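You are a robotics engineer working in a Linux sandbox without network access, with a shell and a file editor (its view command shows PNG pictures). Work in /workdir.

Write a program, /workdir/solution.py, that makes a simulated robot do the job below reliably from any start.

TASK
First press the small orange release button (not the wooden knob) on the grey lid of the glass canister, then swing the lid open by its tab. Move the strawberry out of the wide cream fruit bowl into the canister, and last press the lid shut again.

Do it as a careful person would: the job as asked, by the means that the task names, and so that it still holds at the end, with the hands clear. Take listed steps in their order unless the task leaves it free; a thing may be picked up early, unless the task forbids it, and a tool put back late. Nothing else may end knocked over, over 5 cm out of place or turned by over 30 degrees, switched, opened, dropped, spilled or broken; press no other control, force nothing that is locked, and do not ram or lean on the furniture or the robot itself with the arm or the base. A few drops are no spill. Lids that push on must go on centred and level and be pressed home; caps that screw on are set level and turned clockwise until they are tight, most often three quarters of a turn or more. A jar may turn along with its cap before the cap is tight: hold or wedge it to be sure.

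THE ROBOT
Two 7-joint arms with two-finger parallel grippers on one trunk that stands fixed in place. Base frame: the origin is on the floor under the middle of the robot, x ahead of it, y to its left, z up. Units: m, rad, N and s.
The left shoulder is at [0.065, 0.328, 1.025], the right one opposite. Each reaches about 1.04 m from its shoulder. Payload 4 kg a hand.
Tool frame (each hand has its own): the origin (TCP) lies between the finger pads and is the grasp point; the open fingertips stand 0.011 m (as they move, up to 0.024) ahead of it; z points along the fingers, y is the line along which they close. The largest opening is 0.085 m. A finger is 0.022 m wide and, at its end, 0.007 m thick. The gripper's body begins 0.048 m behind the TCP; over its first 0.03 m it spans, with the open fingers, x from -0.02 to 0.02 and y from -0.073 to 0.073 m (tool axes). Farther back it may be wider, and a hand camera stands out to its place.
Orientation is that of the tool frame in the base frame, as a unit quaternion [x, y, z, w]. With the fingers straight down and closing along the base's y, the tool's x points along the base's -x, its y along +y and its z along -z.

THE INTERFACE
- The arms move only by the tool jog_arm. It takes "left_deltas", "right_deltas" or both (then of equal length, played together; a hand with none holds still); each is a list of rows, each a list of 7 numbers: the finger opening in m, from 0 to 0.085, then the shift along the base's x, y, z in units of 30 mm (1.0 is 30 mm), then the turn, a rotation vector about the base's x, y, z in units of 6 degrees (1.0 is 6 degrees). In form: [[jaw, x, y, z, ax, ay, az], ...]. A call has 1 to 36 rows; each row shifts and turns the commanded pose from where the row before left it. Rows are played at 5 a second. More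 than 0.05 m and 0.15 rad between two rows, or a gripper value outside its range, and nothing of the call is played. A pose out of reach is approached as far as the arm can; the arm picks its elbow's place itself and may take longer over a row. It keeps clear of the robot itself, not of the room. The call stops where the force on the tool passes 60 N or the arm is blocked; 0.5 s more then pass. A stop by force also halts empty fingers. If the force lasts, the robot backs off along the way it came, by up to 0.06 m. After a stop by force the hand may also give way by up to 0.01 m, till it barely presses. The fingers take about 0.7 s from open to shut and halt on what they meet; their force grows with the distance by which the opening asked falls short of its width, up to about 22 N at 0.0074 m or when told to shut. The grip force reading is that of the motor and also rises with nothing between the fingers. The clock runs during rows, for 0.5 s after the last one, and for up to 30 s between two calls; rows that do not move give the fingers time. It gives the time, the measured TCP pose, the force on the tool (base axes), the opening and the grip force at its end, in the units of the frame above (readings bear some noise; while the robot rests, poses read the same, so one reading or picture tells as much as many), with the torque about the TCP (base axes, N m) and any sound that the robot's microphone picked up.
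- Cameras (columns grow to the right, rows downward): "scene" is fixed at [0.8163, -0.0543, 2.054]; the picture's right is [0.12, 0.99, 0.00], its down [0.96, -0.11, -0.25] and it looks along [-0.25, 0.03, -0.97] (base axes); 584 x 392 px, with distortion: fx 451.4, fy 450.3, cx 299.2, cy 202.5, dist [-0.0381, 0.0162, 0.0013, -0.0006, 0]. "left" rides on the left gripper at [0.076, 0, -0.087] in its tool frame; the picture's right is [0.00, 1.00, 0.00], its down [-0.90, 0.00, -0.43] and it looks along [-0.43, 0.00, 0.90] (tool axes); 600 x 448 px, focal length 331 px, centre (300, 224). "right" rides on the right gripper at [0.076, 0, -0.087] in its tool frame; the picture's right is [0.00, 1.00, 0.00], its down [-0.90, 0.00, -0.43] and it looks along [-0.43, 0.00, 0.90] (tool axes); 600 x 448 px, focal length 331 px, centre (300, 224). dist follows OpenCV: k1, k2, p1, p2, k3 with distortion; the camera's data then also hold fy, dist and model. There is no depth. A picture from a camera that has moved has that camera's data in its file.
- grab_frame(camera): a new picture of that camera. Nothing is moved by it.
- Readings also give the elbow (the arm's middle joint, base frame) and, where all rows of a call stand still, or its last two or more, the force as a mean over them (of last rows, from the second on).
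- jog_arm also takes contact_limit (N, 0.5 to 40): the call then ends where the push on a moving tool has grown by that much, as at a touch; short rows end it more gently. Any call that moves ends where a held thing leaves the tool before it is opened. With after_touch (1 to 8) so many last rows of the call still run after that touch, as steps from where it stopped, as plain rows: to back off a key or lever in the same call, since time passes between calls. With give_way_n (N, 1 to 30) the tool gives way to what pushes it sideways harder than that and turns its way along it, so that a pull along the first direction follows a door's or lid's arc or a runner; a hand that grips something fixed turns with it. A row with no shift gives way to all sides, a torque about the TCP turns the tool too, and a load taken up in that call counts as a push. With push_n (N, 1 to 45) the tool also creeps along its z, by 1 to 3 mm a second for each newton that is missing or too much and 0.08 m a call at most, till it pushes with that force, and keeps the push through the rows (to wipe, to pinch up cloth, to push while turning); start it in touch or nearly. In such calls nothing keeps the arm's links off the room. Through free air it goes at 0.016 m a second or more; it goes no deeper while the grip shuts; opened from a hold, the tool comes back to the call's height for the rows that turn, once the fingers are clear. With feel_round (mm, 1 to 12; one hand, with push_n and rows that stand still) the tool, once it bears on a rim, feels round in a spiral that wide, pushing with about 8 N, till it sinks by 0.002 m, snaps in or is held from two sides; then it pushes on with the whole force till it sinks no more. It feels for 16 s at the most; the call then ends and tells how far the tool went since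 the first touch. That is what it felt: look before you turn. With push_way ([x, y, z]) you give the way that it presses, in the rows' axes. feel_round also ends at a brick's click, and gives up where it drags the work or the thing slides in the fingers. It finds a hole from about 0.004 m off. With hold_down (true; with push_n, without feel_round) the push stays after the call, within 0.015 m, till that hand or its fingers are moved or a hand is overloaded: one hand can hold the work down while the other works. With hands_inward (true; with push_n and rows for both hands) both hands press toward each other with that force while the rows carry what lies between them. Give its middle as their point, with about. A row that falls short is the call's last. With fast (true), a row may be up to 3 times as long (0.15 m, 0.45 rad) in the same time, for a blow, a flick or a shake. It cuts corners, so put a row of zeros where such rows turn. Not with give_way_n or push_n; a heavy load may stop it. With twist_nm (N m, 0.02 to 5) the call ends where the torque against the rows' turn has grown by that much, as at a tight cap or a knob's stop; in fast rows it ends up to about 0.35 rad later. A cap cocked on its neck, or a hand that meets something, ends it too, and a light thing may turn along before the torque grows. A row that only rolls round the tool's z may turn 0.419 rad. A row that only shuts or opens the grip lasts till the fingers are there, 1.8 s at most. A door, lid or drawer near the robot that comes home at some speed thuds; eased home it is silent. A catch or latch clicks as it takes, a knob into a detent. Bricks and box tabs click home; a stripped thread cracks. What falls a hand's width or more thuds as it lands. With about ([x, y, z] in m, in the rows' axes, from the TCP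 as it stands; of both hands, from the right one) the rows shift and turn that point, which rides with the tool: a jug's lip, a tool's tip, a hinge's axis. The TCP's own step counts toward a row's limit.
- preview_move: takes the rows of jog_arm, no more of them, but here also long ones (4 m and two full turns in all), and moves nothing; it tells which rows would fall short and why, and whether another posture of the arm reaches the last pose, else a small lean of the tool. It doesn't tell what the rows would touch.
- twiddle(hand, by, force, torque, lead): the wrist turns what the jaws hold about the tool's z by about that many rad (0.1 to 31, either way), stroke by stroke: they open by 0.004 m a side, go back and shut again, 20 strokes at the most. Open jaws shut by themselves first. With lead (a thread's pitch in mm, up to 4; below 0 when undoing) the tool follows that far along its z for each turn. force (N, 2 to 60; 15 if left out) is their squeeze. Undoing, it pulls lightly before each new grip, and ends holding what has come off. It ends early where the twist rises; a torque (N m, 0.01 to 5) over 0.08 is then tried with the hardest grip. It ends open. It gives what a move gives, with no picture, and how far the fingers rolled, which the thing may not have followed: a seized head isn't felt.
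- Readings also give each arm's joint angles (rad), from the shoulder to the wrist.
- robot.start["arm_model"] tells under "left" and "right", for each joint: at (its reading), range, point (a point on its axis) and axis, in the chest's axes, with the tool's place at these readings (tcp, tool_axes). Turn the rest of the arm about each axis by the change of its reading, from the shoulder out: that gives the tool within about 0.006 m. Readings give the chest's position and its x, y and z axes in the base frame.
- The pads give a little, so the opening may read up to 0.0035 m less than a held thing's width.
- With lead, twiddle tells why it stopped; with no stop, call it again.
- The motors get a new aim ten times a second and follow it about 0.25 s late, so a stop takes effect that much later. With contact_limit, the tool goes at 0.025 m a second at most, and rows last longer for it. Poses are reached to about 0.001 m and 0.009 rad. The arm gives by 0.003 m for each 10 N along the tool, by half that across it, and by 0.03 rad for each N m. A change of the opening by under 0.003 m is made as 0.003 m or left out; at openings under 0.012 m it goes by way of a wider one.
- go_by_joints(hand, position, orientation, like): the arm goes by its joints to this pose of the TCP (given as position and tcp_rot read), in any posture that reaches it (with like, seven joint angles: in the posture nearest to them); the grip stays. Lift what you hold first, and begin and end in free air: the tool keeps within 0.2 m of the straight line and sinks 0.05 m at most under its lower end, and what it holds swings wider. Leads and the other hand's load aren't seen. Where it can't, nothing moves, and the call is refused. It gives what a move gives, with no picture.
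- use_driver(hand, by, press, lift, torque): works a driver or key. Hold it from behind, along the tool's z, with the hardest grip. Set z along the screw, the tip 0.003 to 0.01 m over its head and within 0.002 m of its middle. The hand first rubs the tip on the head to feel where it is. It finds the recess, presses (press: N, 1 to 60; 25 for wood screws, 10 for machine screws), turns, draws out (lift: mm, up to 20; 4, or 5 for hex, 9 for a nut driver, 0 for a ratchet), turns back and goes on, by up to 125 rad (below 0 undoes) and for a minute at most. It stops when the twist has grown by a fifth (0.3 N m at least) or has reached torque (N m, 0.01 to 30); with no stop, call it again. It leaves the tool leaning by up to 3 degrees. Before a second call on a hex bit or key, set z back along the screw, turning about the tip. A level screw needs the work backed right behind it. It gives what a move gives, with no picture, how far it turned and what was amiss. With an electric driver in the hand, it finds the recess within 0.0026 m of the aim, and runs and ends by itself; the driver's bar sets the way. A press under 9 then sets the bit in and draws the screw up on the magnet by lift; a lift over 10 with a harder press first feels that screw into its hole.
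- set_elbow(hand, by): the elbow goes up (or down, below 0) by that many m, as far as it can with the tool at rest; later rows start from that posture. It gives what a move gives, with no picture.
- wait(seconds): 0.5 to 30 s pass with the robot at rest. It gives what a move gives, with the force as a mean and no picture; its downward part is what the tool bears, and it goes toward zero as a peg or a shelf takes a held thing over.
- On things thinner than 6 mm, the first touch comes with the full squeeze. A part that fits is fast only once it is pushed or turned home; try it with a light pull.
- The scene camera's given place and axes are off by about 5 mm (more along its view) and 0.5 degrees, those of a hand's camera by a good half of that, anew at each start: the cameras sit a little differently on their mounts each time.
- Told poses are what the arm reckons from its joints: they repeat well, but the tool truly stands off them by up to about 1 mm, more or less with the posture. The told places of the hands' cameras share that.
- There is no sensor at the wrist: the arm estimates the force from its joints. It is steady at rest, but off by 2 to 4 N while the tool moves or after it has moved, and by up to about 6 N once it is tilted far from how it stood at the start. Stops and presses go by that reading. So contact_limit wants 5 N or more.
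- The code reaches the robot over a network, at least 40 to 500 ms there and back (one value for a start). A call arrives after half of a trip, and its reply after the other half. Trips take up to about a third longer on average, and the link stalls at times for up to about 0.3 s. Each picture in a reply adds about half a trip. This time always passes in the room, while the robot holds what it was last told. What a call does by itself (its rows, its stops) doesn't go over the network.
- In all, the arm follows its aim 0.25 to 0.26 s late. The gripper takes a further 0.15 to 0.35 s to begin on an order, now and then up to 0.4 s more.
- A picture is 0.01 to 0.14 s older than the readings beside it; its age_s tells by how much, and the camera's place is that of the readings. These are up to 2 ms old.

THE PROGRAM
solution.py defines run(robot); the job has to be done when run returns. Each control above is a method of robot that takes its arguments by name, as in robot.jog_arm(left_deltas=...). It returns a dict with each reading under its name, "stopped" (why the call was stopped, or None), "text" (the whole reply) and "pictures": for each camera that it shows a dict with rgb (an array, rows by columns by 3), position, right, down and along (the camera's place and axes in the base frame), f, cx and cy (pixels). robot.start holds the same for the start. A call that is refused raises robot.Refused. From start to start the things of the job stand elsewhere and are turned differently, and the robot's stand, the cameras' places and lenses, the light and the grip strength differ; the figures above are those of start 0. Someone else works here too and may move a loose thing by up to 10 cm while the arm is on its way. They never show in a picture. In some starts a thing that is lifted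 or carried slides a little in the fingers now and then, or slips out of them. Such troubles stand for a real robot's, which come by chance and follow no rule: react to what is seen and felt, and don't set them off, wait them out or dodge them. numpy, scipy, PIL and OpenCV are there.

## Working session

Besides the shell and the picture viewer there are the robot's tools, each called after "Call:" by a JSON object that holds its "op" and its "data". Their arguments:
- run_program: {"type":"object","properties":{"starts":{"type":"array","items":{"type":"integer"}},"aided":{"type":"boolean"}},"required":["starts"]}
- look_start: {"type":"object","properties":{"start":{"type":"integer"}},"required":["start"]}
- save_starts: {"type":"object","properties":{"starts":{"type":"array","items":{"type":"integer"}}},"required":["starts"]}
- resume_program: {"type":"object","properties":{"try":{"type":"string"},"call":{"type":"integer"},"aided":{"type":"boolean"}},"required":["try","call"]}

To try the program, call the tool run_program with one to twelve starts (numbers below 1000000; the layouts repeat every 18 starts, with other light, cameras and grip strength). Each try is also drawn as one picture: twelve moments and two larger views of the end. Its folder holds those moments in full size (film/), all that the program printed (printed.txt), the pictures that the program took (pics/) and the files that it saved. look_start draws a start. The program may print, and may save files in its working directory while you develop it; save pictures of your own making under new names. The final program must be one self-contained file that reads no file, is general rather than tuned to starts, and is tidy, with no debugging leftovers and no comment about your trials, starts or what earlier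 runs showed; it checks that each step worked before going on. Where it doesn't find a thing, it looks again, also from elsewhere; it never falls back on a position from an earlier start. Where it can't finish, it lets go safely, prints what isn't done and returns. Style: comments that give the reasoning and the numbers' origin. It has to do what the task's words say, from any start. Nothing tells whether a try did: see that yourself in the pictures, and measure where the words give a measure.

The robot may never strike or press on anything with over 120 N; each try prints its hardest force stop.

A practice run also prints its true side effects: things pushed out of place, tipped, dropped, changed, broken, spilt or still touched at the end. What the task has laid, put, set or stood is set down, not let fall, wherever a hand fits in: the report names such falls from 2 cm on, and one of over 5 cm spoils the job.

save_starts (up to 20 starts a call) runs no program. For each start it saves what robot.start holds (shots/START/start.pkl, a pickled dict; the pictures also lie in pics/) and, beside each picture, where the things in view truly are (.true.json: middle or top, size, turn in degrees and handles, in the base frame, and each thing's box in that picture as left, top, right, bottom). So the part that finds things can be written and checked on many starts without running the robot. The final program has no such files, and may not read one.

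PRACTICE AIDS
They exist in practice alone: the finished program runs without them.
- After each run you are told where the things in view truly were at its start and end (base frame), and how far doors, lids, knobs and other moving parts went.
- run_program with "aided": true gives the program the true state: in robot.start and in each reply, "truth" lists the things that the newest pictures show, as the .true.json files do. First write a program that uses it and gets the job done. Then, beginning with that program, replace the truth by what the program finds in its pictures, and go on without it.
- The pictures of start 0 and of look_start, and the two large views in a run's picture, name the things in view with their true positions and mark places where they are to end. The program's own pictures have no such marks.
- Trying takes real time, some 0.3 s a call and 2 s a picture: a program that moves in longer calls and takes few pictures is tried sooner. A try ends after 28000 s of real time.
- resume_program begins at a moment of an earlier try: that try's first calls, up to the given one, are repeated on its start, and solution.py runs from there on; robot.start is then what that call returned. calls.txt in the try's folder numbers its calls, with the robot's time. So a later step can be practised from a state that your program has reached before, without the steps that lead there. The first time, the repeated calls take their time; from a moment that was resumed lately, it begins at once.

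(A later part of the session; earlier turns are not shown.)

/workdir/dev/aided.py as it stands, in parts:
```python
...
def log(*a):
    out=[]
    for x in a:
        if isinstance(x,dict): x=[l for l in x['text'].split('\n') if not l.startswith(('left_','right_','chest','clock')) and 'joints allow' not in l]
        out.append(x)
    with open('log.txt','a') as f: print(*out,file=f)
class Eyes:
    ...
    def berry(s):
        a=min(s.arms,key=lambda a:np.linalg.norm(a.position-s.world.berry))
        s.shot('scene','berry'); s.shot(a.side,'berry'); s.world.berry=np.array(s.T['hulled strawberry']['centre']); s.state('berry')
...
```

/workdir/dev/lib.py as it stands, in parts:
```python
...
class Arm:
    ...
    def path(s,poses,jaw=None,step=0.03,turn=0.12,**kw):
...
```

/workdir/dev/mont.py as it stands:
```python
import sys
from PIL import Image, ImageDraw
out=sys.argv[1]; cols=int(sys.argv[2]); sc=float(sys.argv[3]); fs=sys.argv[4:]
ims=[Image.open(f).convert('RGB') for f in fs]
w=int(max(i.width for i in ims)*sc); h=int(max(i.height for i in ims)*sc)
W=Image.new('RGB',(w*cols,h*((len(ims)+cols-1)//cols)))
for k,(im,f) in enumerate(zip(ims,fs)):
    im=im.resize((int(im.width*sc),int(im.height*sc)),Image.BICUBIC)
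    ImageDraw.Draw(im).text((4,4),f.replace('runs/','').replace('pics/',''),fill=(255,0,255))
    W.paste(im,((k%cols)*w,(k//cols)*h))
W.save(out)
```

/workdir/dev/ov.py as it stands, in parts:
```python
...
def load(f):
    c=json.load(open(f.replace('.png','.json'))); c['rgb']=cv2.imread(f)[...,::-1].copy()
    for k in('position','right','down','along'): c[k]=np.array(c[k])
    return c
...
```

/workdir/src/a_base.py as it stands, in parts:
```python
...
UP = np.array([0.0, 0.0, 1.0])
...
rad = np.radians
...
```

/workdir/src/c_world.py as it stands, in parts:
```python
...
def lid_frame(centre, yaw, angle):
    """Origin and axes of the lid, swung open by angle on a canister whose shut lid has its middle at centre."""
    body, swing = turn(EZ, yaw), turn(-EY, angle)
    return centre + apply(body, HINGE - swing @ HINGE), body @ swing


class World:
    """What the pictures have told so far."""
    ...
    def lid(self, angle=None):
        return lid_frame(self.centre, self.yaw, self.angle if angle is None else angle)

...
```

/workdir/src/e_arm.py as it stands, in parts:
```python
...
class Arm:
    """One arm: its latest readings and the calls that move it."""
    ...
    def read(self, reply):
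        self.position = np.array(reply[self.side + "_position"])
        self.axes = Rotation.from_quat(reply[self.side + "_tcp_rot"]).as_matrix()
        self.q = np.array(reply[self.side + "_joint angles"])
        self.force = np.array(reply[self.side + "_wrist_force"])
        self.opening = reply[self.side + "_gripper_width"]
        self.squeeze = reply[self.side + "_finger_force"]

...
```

View /tmp/m.png

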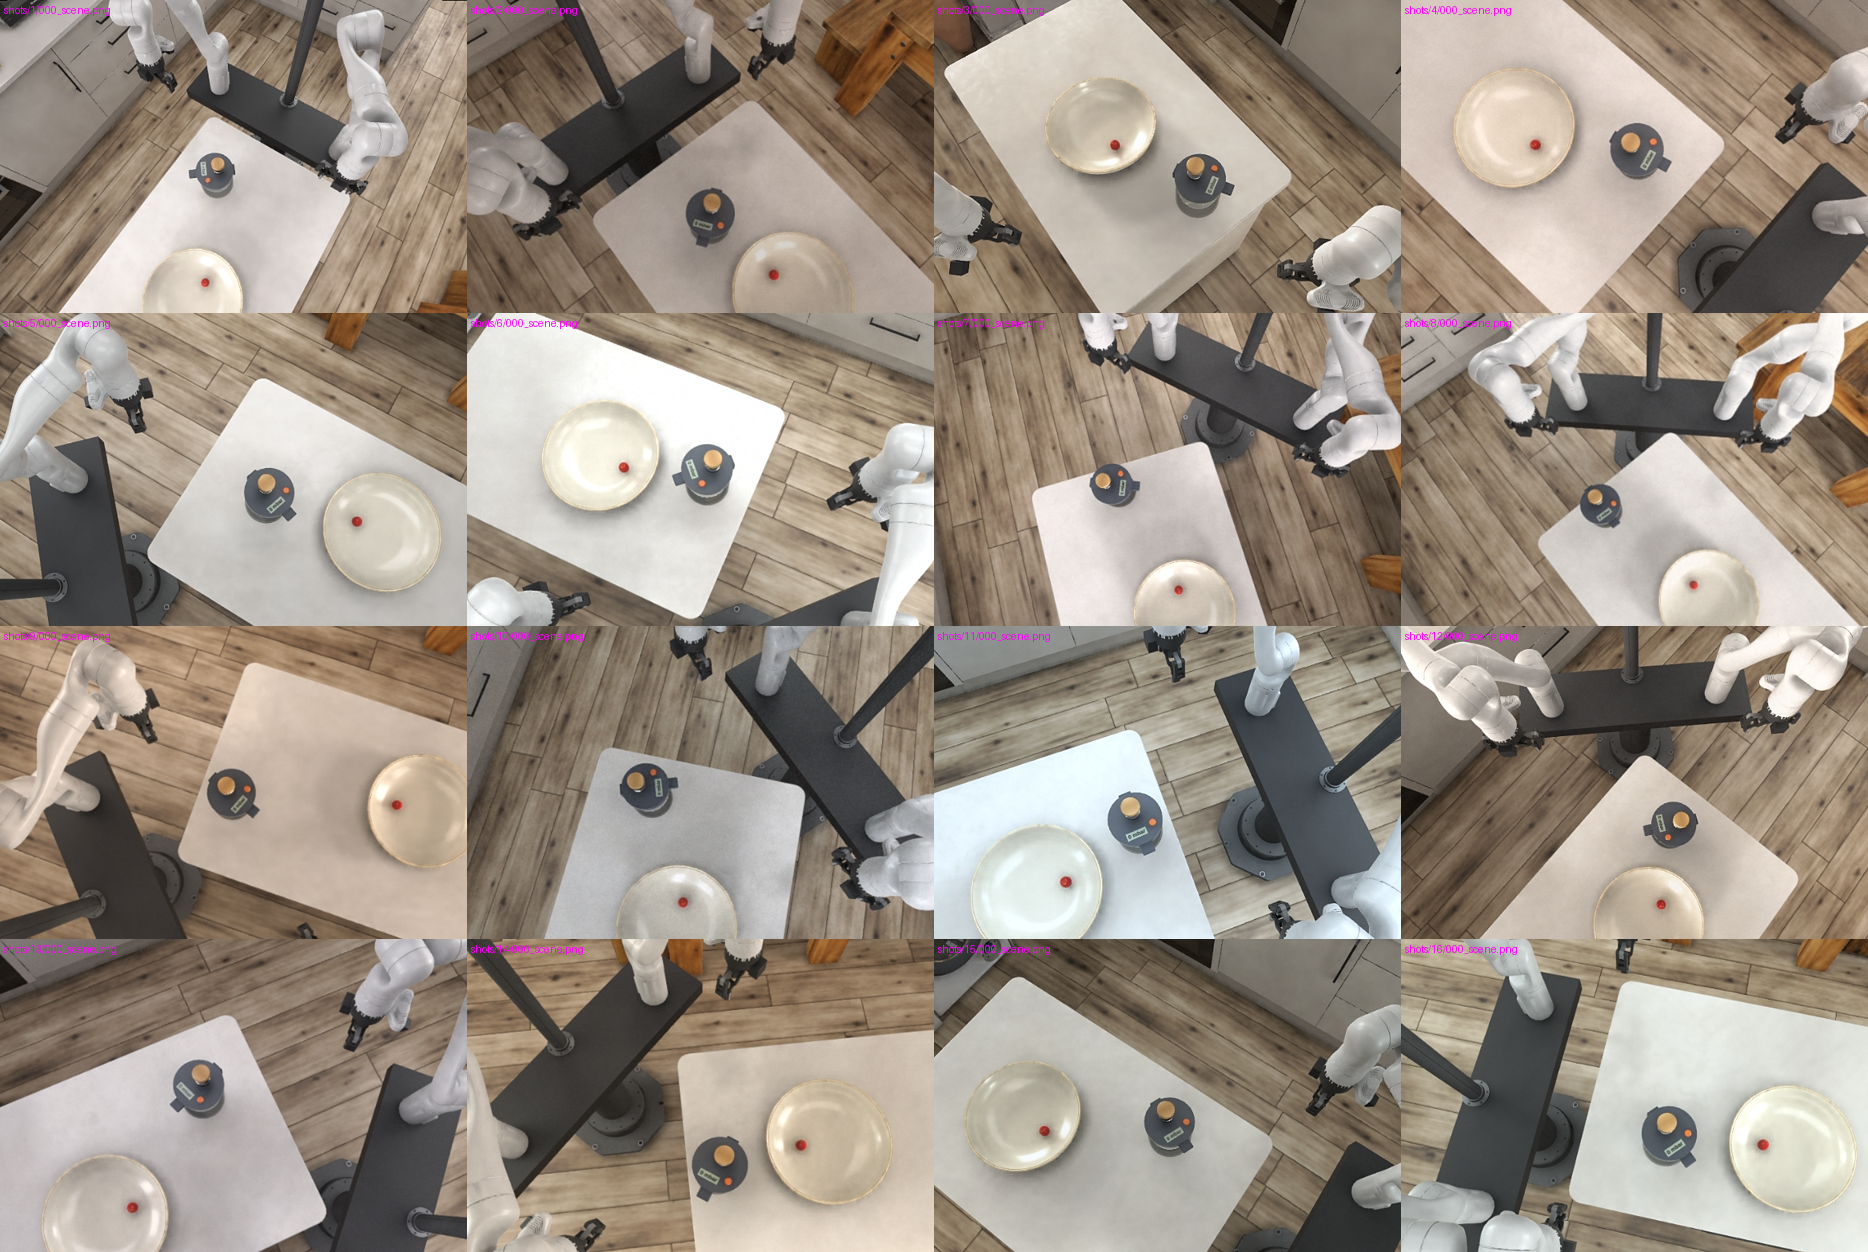

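```bash
cd /workdir && python3 dev/mont.py /tmp/m.png 6 0.52 $(ls runs/017_start3/pics/*.png | grep -v 000_ | head -36)
```

```text
(no output)
```

View /tmp/m.png

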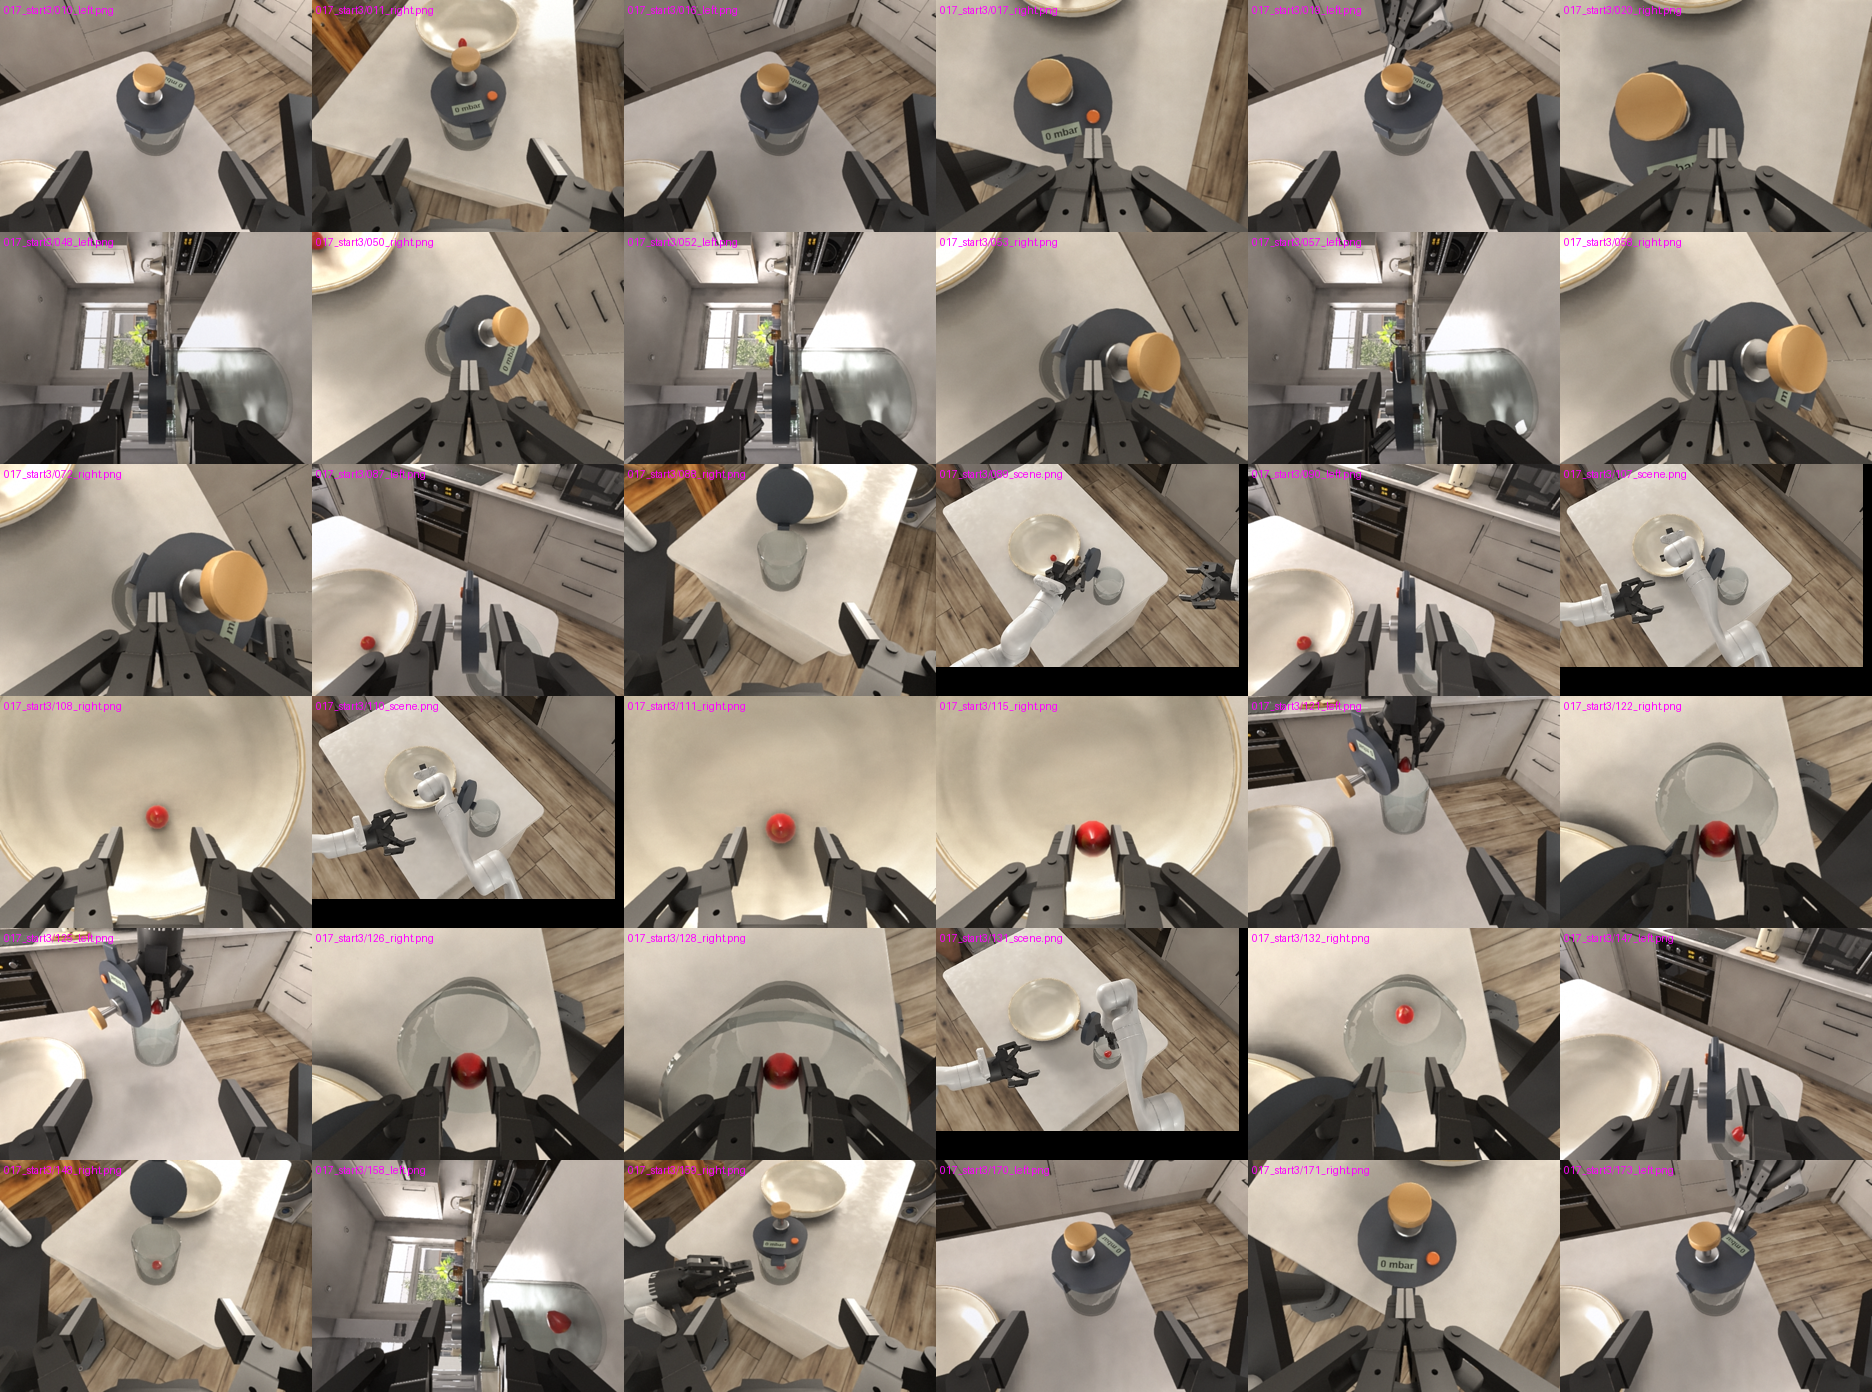

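```bash
cd /workdir && cat > dev/data.py <<'E'
# recorded looks with truth
import sys,pickle,time,json,glob,os
for f in ('a_base','b_chain','c_world','e_arm'): exec(open(f'/workdir/src/{f}.py').read())
if os.path.exists('/workdir/src/d_eyes.py'): exec(open('/workdir/src/d_eyes.py').read())
np.set_printoptions(precision=2,suppress=True,linewidth=220)
def truth_world(T,bowl=None):
    w=World(); lid=T['canister lid']; ax=np.array(lid['axis'])
    u=np.cross(UP,ax); w.yaw=np.arctan2(u[1],u[0]); w.angle=rad(lid['now'])
    w.centre=np.array(lid['centre'])-lid_frame(np.zeros(3),w.yaw,w.angle)[0]
    b=T.get('hulled strawberry')
    if b:
        w.berry=np.array(b['centre']); a=rad(b['yaw']+90); w.bowl=w.berry[:2]+0.06*np.array([np.cos(a),np.sin(a)])
    if bowl is not None: w.bowl=bowl
    return w
def rgb(f): return cv2.imread(f)[...,::-1].copy()
def mkarms(st):
    rb=SimpleNamespace(start=st); L,R=Arm(rb,'left'),Arm(rb,'right'); L.other,R.other=R,L
    return L,R
def shot(s):
    st=pickle.load(open(f'/workdir/shots/{s}/start.pkl','rb'))
    T={t['name']:t for t in json.load(open(f'/workdir/shots/{s}/pics/000_scene.true.json'))['things']}
    return st,truth_world(T),mkarms(st)
SHOTS=list(range(18))+list(range(100,140))
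def looks(run):
    """yields (tag, cam, pic, arms, truth world, file)"""
    d='/workdir/runs/'+run; L=pickle.load(open(d+'/looks.pkl','rb')); st=pickle.load(open(d+'/start.pkl','rb'))
    fs=[f for f in sorted(glob.glob(d+'/pics/*.png')) if '/000_' not in f]
    T={t['name']:t for t in st['truth']}; bowl=truth_world(T).bowl
    for l,f in zip(L,fs):
        assert l['cam'] in f
        for t in l['truth']: T[t['name']]=t
        arms=mkarms(st)
        for a in arms:
            for k,v in l['arms'][a.side].items(): setattr(a,k,v)
        yield l['tag'],l['cam'],dict(l['pic'],rgb=rgb(f)),arms,truth_world(T,bowl),f
RUNS=sorted(os.path.basename(os.path.dirname(f)) for f in glob.glob('/workdir/runs/*/looks.pkl'))
E
cat > /tmp/c.py <<'E'
exec(open('/workdir/dev/data.py').read())
def proj(p,P):
    R=np.array([p[k] for k in('right','down','along')]).T; l=(P-p['position'])@R; xy=l[:,:2]/l[:,2:]
    r2=(xy**2).sum(1,keepdims=True); d=p.get('dist',[0]*5); xy=xy*(1+d[0]*r2+d[1]*r2**2)
    return xy*p['f']+[p['cx'],p['cy']]
def stats(p,w,name,scene):
    im=p['rgb'].astype(float); m=im.min(2); lo,hi=np.percentile(m,[75,95]); white=np.median(im[(m>=lo)&(m<=hi)],0)
    o,A=w.lid(); out=[]
    for pts in ([(x,y,.009) for x,y in[(0,.045),(0,-.045),(-.04,.025),(-.04,-.025),(.01,-.04),(-.02,.04),(-.02,-.04)]],[(-.016,0,.066)],[(.024,.033,.014)],[(.0345+a,-.008+b,.009) for a in(-.005,0,.005) for b in(-.018,0,.018)]):
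        u=proj(p,o+np.array(pts)@A.T).round().astype(int)
        if scene:
            u=u+off
        u=np.clip(u,0,[im.shape[1]-1,im.shape[0]-1]); out.append(np.median(im[u[:,1],u[:,0]],0))
    f=lambda c:'%5.2f %5.2f %5.2f'%(np.log((c[0]+8)/(c[1]+8)),np.log((c[1]+8)/(c[2]+8)),c[1]/200)
    print(name,white.astype(int),' | '.join(f(c/white*200) for c in out))
for r in RUNS:
    for k,(tag,cam,p,arms,w,f) in enumerate(looks(r)):
        if k<2: stats(p,w,r+cam[0],False)
E
python3 /tmp/c.py
```

```text
017_start10l [176 172 166] -0.08 -0.05  0.38 |  0.24  0.42  0.68 |  0.62  0.66  0.54 | -0.09  0.03  0.80
017_start10r [195 190 185] -0.07 -0.11  0.39 |  0.23  0.34  0.66 |  0.58  0.56  0.52 | -0.10  0.08  0.49
017_start3l [210 196 185] -0.07 -0.10  0.41 |  0.23  0.40  0.71 |  0.23  0.41  0.70 |  0.09  0.34  0.72
017_start3r [206 195 179] -0.05 -0.10  0.37 |  0.20  0.30  0.73 |  0.54  0.49  0.57 | -0.07 -0.05  0.37
017_start4l [219 216 208] -0.05 -0.01  0.48 |  0.20  0.32  0.73 |  0.48  0.41  0.62 | -0.05 -0.00  0.89
017_start4r [186 187 186] -0.06 -0.09  0.40 |  0.24  0.41  0.67 |  0.57  0.59  0.57 | -0.09  0.07  0.82
017_start5l [184 183 180] -0.06 -0.10  0.38 |  0.23  0.38  0.68 |  0.21  0.36  0.69 |  0.01  0.30  0.74
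017_start5r [219 209 198] -0.03 -0.05  0.48 |  0.22  0.34  0.70 |  0.15 -0.01  0.43 | -0.07  0.01  0.83
017_start6l [213 210 195] -0.06 -0.10  0.46 |  0.21  0.34  0.73 |  0.48  0.42  0.62 | -0.08  0.01  0.96
017_start6r [211 200 190] -0.05 -0.08  0.41 |  0.24  0.39  0.67 |  0.60  0.60  0.52 | -0.08  0.06  0.77
017_start7l [197 195 193] -0.05 -0.10  0.46 |  0.22  0.39  0.75 |  0.51  0.44  0.67 | -0.08  0.05  0.93
017_start7r [196 194 196] -0.10 -0.08  0.36 |  0.19  0.32  0.73 |  0.59  0.61  0.56 | -0.06  0.06  0.79
017_start8l [206 203 203] -0.09 -0.11  0.38 |  0.23  0.44  0.69 |  0.59  0.65  0.59 | -0.11  0.08  0.55
017_start8r [207 211 207] -0.06 -0.11  0.38 |  0.21  0.36  0.70 |  0.56  0.58  0.57 | -0.05  0.14  0.81
017_start9l [209 202 189] -0.07 -0.08  0.37 |  0.25  0.43  0.63 |  0.62  0.64  0.54 | -0.09  0.10  0.80
017_start9r [148 140 132] -0.04 -0.08  0.48 |  0.21  0.39  0.74 |  0.54  0.45  0.63 | -0.07  0.06  0.92
018_start10l [176 172 166] -0.08 -0.07  0.38 |  0.25  0.42  0.67 |  0.63  0.68  0.54 | -0.09  0.04  0.80
018_start10r [195 190 185] -0.04 -0.12  0.39 |  0.23  0.37  0.64 |  0.61  0.53  0.49 | -0.12  0.09  0.54
018_start11l [234 230 225] -0.05 -0.08  0.50 |  0.20  0.30  0.72 |  0.52  0.47  0.58 | -0.10  0.05  0.82
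018_start11r [222 221 214] -0.06 -0.12  0.43 |  0.21  0.34  0.72 |  0.47  0.34  0.61 |  0.21  0.33  0.72
018_start15l [213 219 214] -0.06 -0.06  0.46 |  0.20  0.33  0.71 |  0.53  0.43  0.58 | -0.08  0.06  0.84
018_start15r [186 184 178] -0.05 -0.11  0.37 |  0.24  0.42  0.65 |  0.56  0.54  0.55 | -0.09  0.05  0.82
018_start17l [225 211 194] -0.02 -0.12  0.36 |  0.23  0.37  0.65 |  0.59  0.57  0.50 | -0.10  0.06  0.65
018_start17r [184 176 165] -0.04 -0.10  0.41 |  0.23  0.40  0.66 |  0.58  0.48  0.52 |  0.17  0.38  0.70
018_start3l [209 196 185] -0.07 -0.11  0.41 |  0.23  0.41  0.72 |  0.24  0.42  0.71 |  0.07  0.35  0.73
018_start3r [206 195 179] -0.06 -0.10  0.37 |  0.20  0.30  0.73 |  0.54  0.50  0.59 | -0.09 -0.01  0.37
018_start6l [213 210 195] -0.07 -0.10  0.47 |  0.22  0.33  0.74 |  0.48  0.43  0.62 | -0.08  0.01  0.94
018_start6r [211 200 191] -0.06 -0.07  0.41 |  0.24  0.40  0.67 |  0.58  0.58  0.54 | -0.06  0.07  0.77
```

```bash
cd /workdir && cat > /tmp/c2.py <<'E'
exec(open('/workdir/dev/data.py').read())
def within(v,lo,hi,soft): return np.clip(1+np.minimum(v-lo,hi-v)/soft,0,1)
def maps(im):
    im=cv2.GaussianBlur(im.astype(np.float32),(0,0),0.7); m=im.min(2); lo,hi=np.percentile(m,[75,95]); white=np.median(im[(m>=lo)&(m<=hi)],0)
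    c=im/white; L=np.log(c+0.04); red=L[...,0]-L[...,1]; warm=L[...,1]-L[...,2]; light=c[...,1]
    lid=within(light,.12,.55,.1)*within(red+warm,-.5,-.06,.08)
    knob=within(red,.15,.32,.08)*within(warm,.27,.55,.08)*within(light,.45,.9,.15)
    button=within(red,.4,.8,.1)*within(warm,.3,.9,.1)
    berry=within(red-warm,.6,9,.3)
    out=np.zeros(im.shape); out[...,2]=lid; out[...,1]=knob+button; out[...,0]=berry+button
    y=np.clip((red+warm)/0.25,0,1)*(light>0.6)*0.3
    return (np.clip(out+y[...,None],0,1)*255).astype(np.uint8)
fs=sys.argv[1:]
os.makedirs('/tmp/mp',exist_ok=True); o=[]
for k,f in enumerate(fs):
    cv2.imwrite(f'/tmp/mp/{k}.png',maps(rgb(f))[...,::-1]); o.append(f'/tmp/mp/{k}.png')
os.system('python3 /workdir/dev/mont.py /tmp/m.png 6 0.52 '+' '.join(o))
E
python3 /tmp/c2.py $(for s in $(seq 0 17) $(seq 100 117); do echo shots/$s/pics/000_scene.png; done); cp /tmp/m.png /tmp/m1.png; python3 /tmp/c2.py $(ls runs/017_start9/pics/*.png | grep -v 000_ | head -36);  cp /tmp/m.png /tmp/m2.png; python3 dev/mont.py /tmp/m3.png 6 0.52 $(ls runs/017_start9/pics/*.png | grep -v 000_ | head -36)
```

```text
(no output)
```

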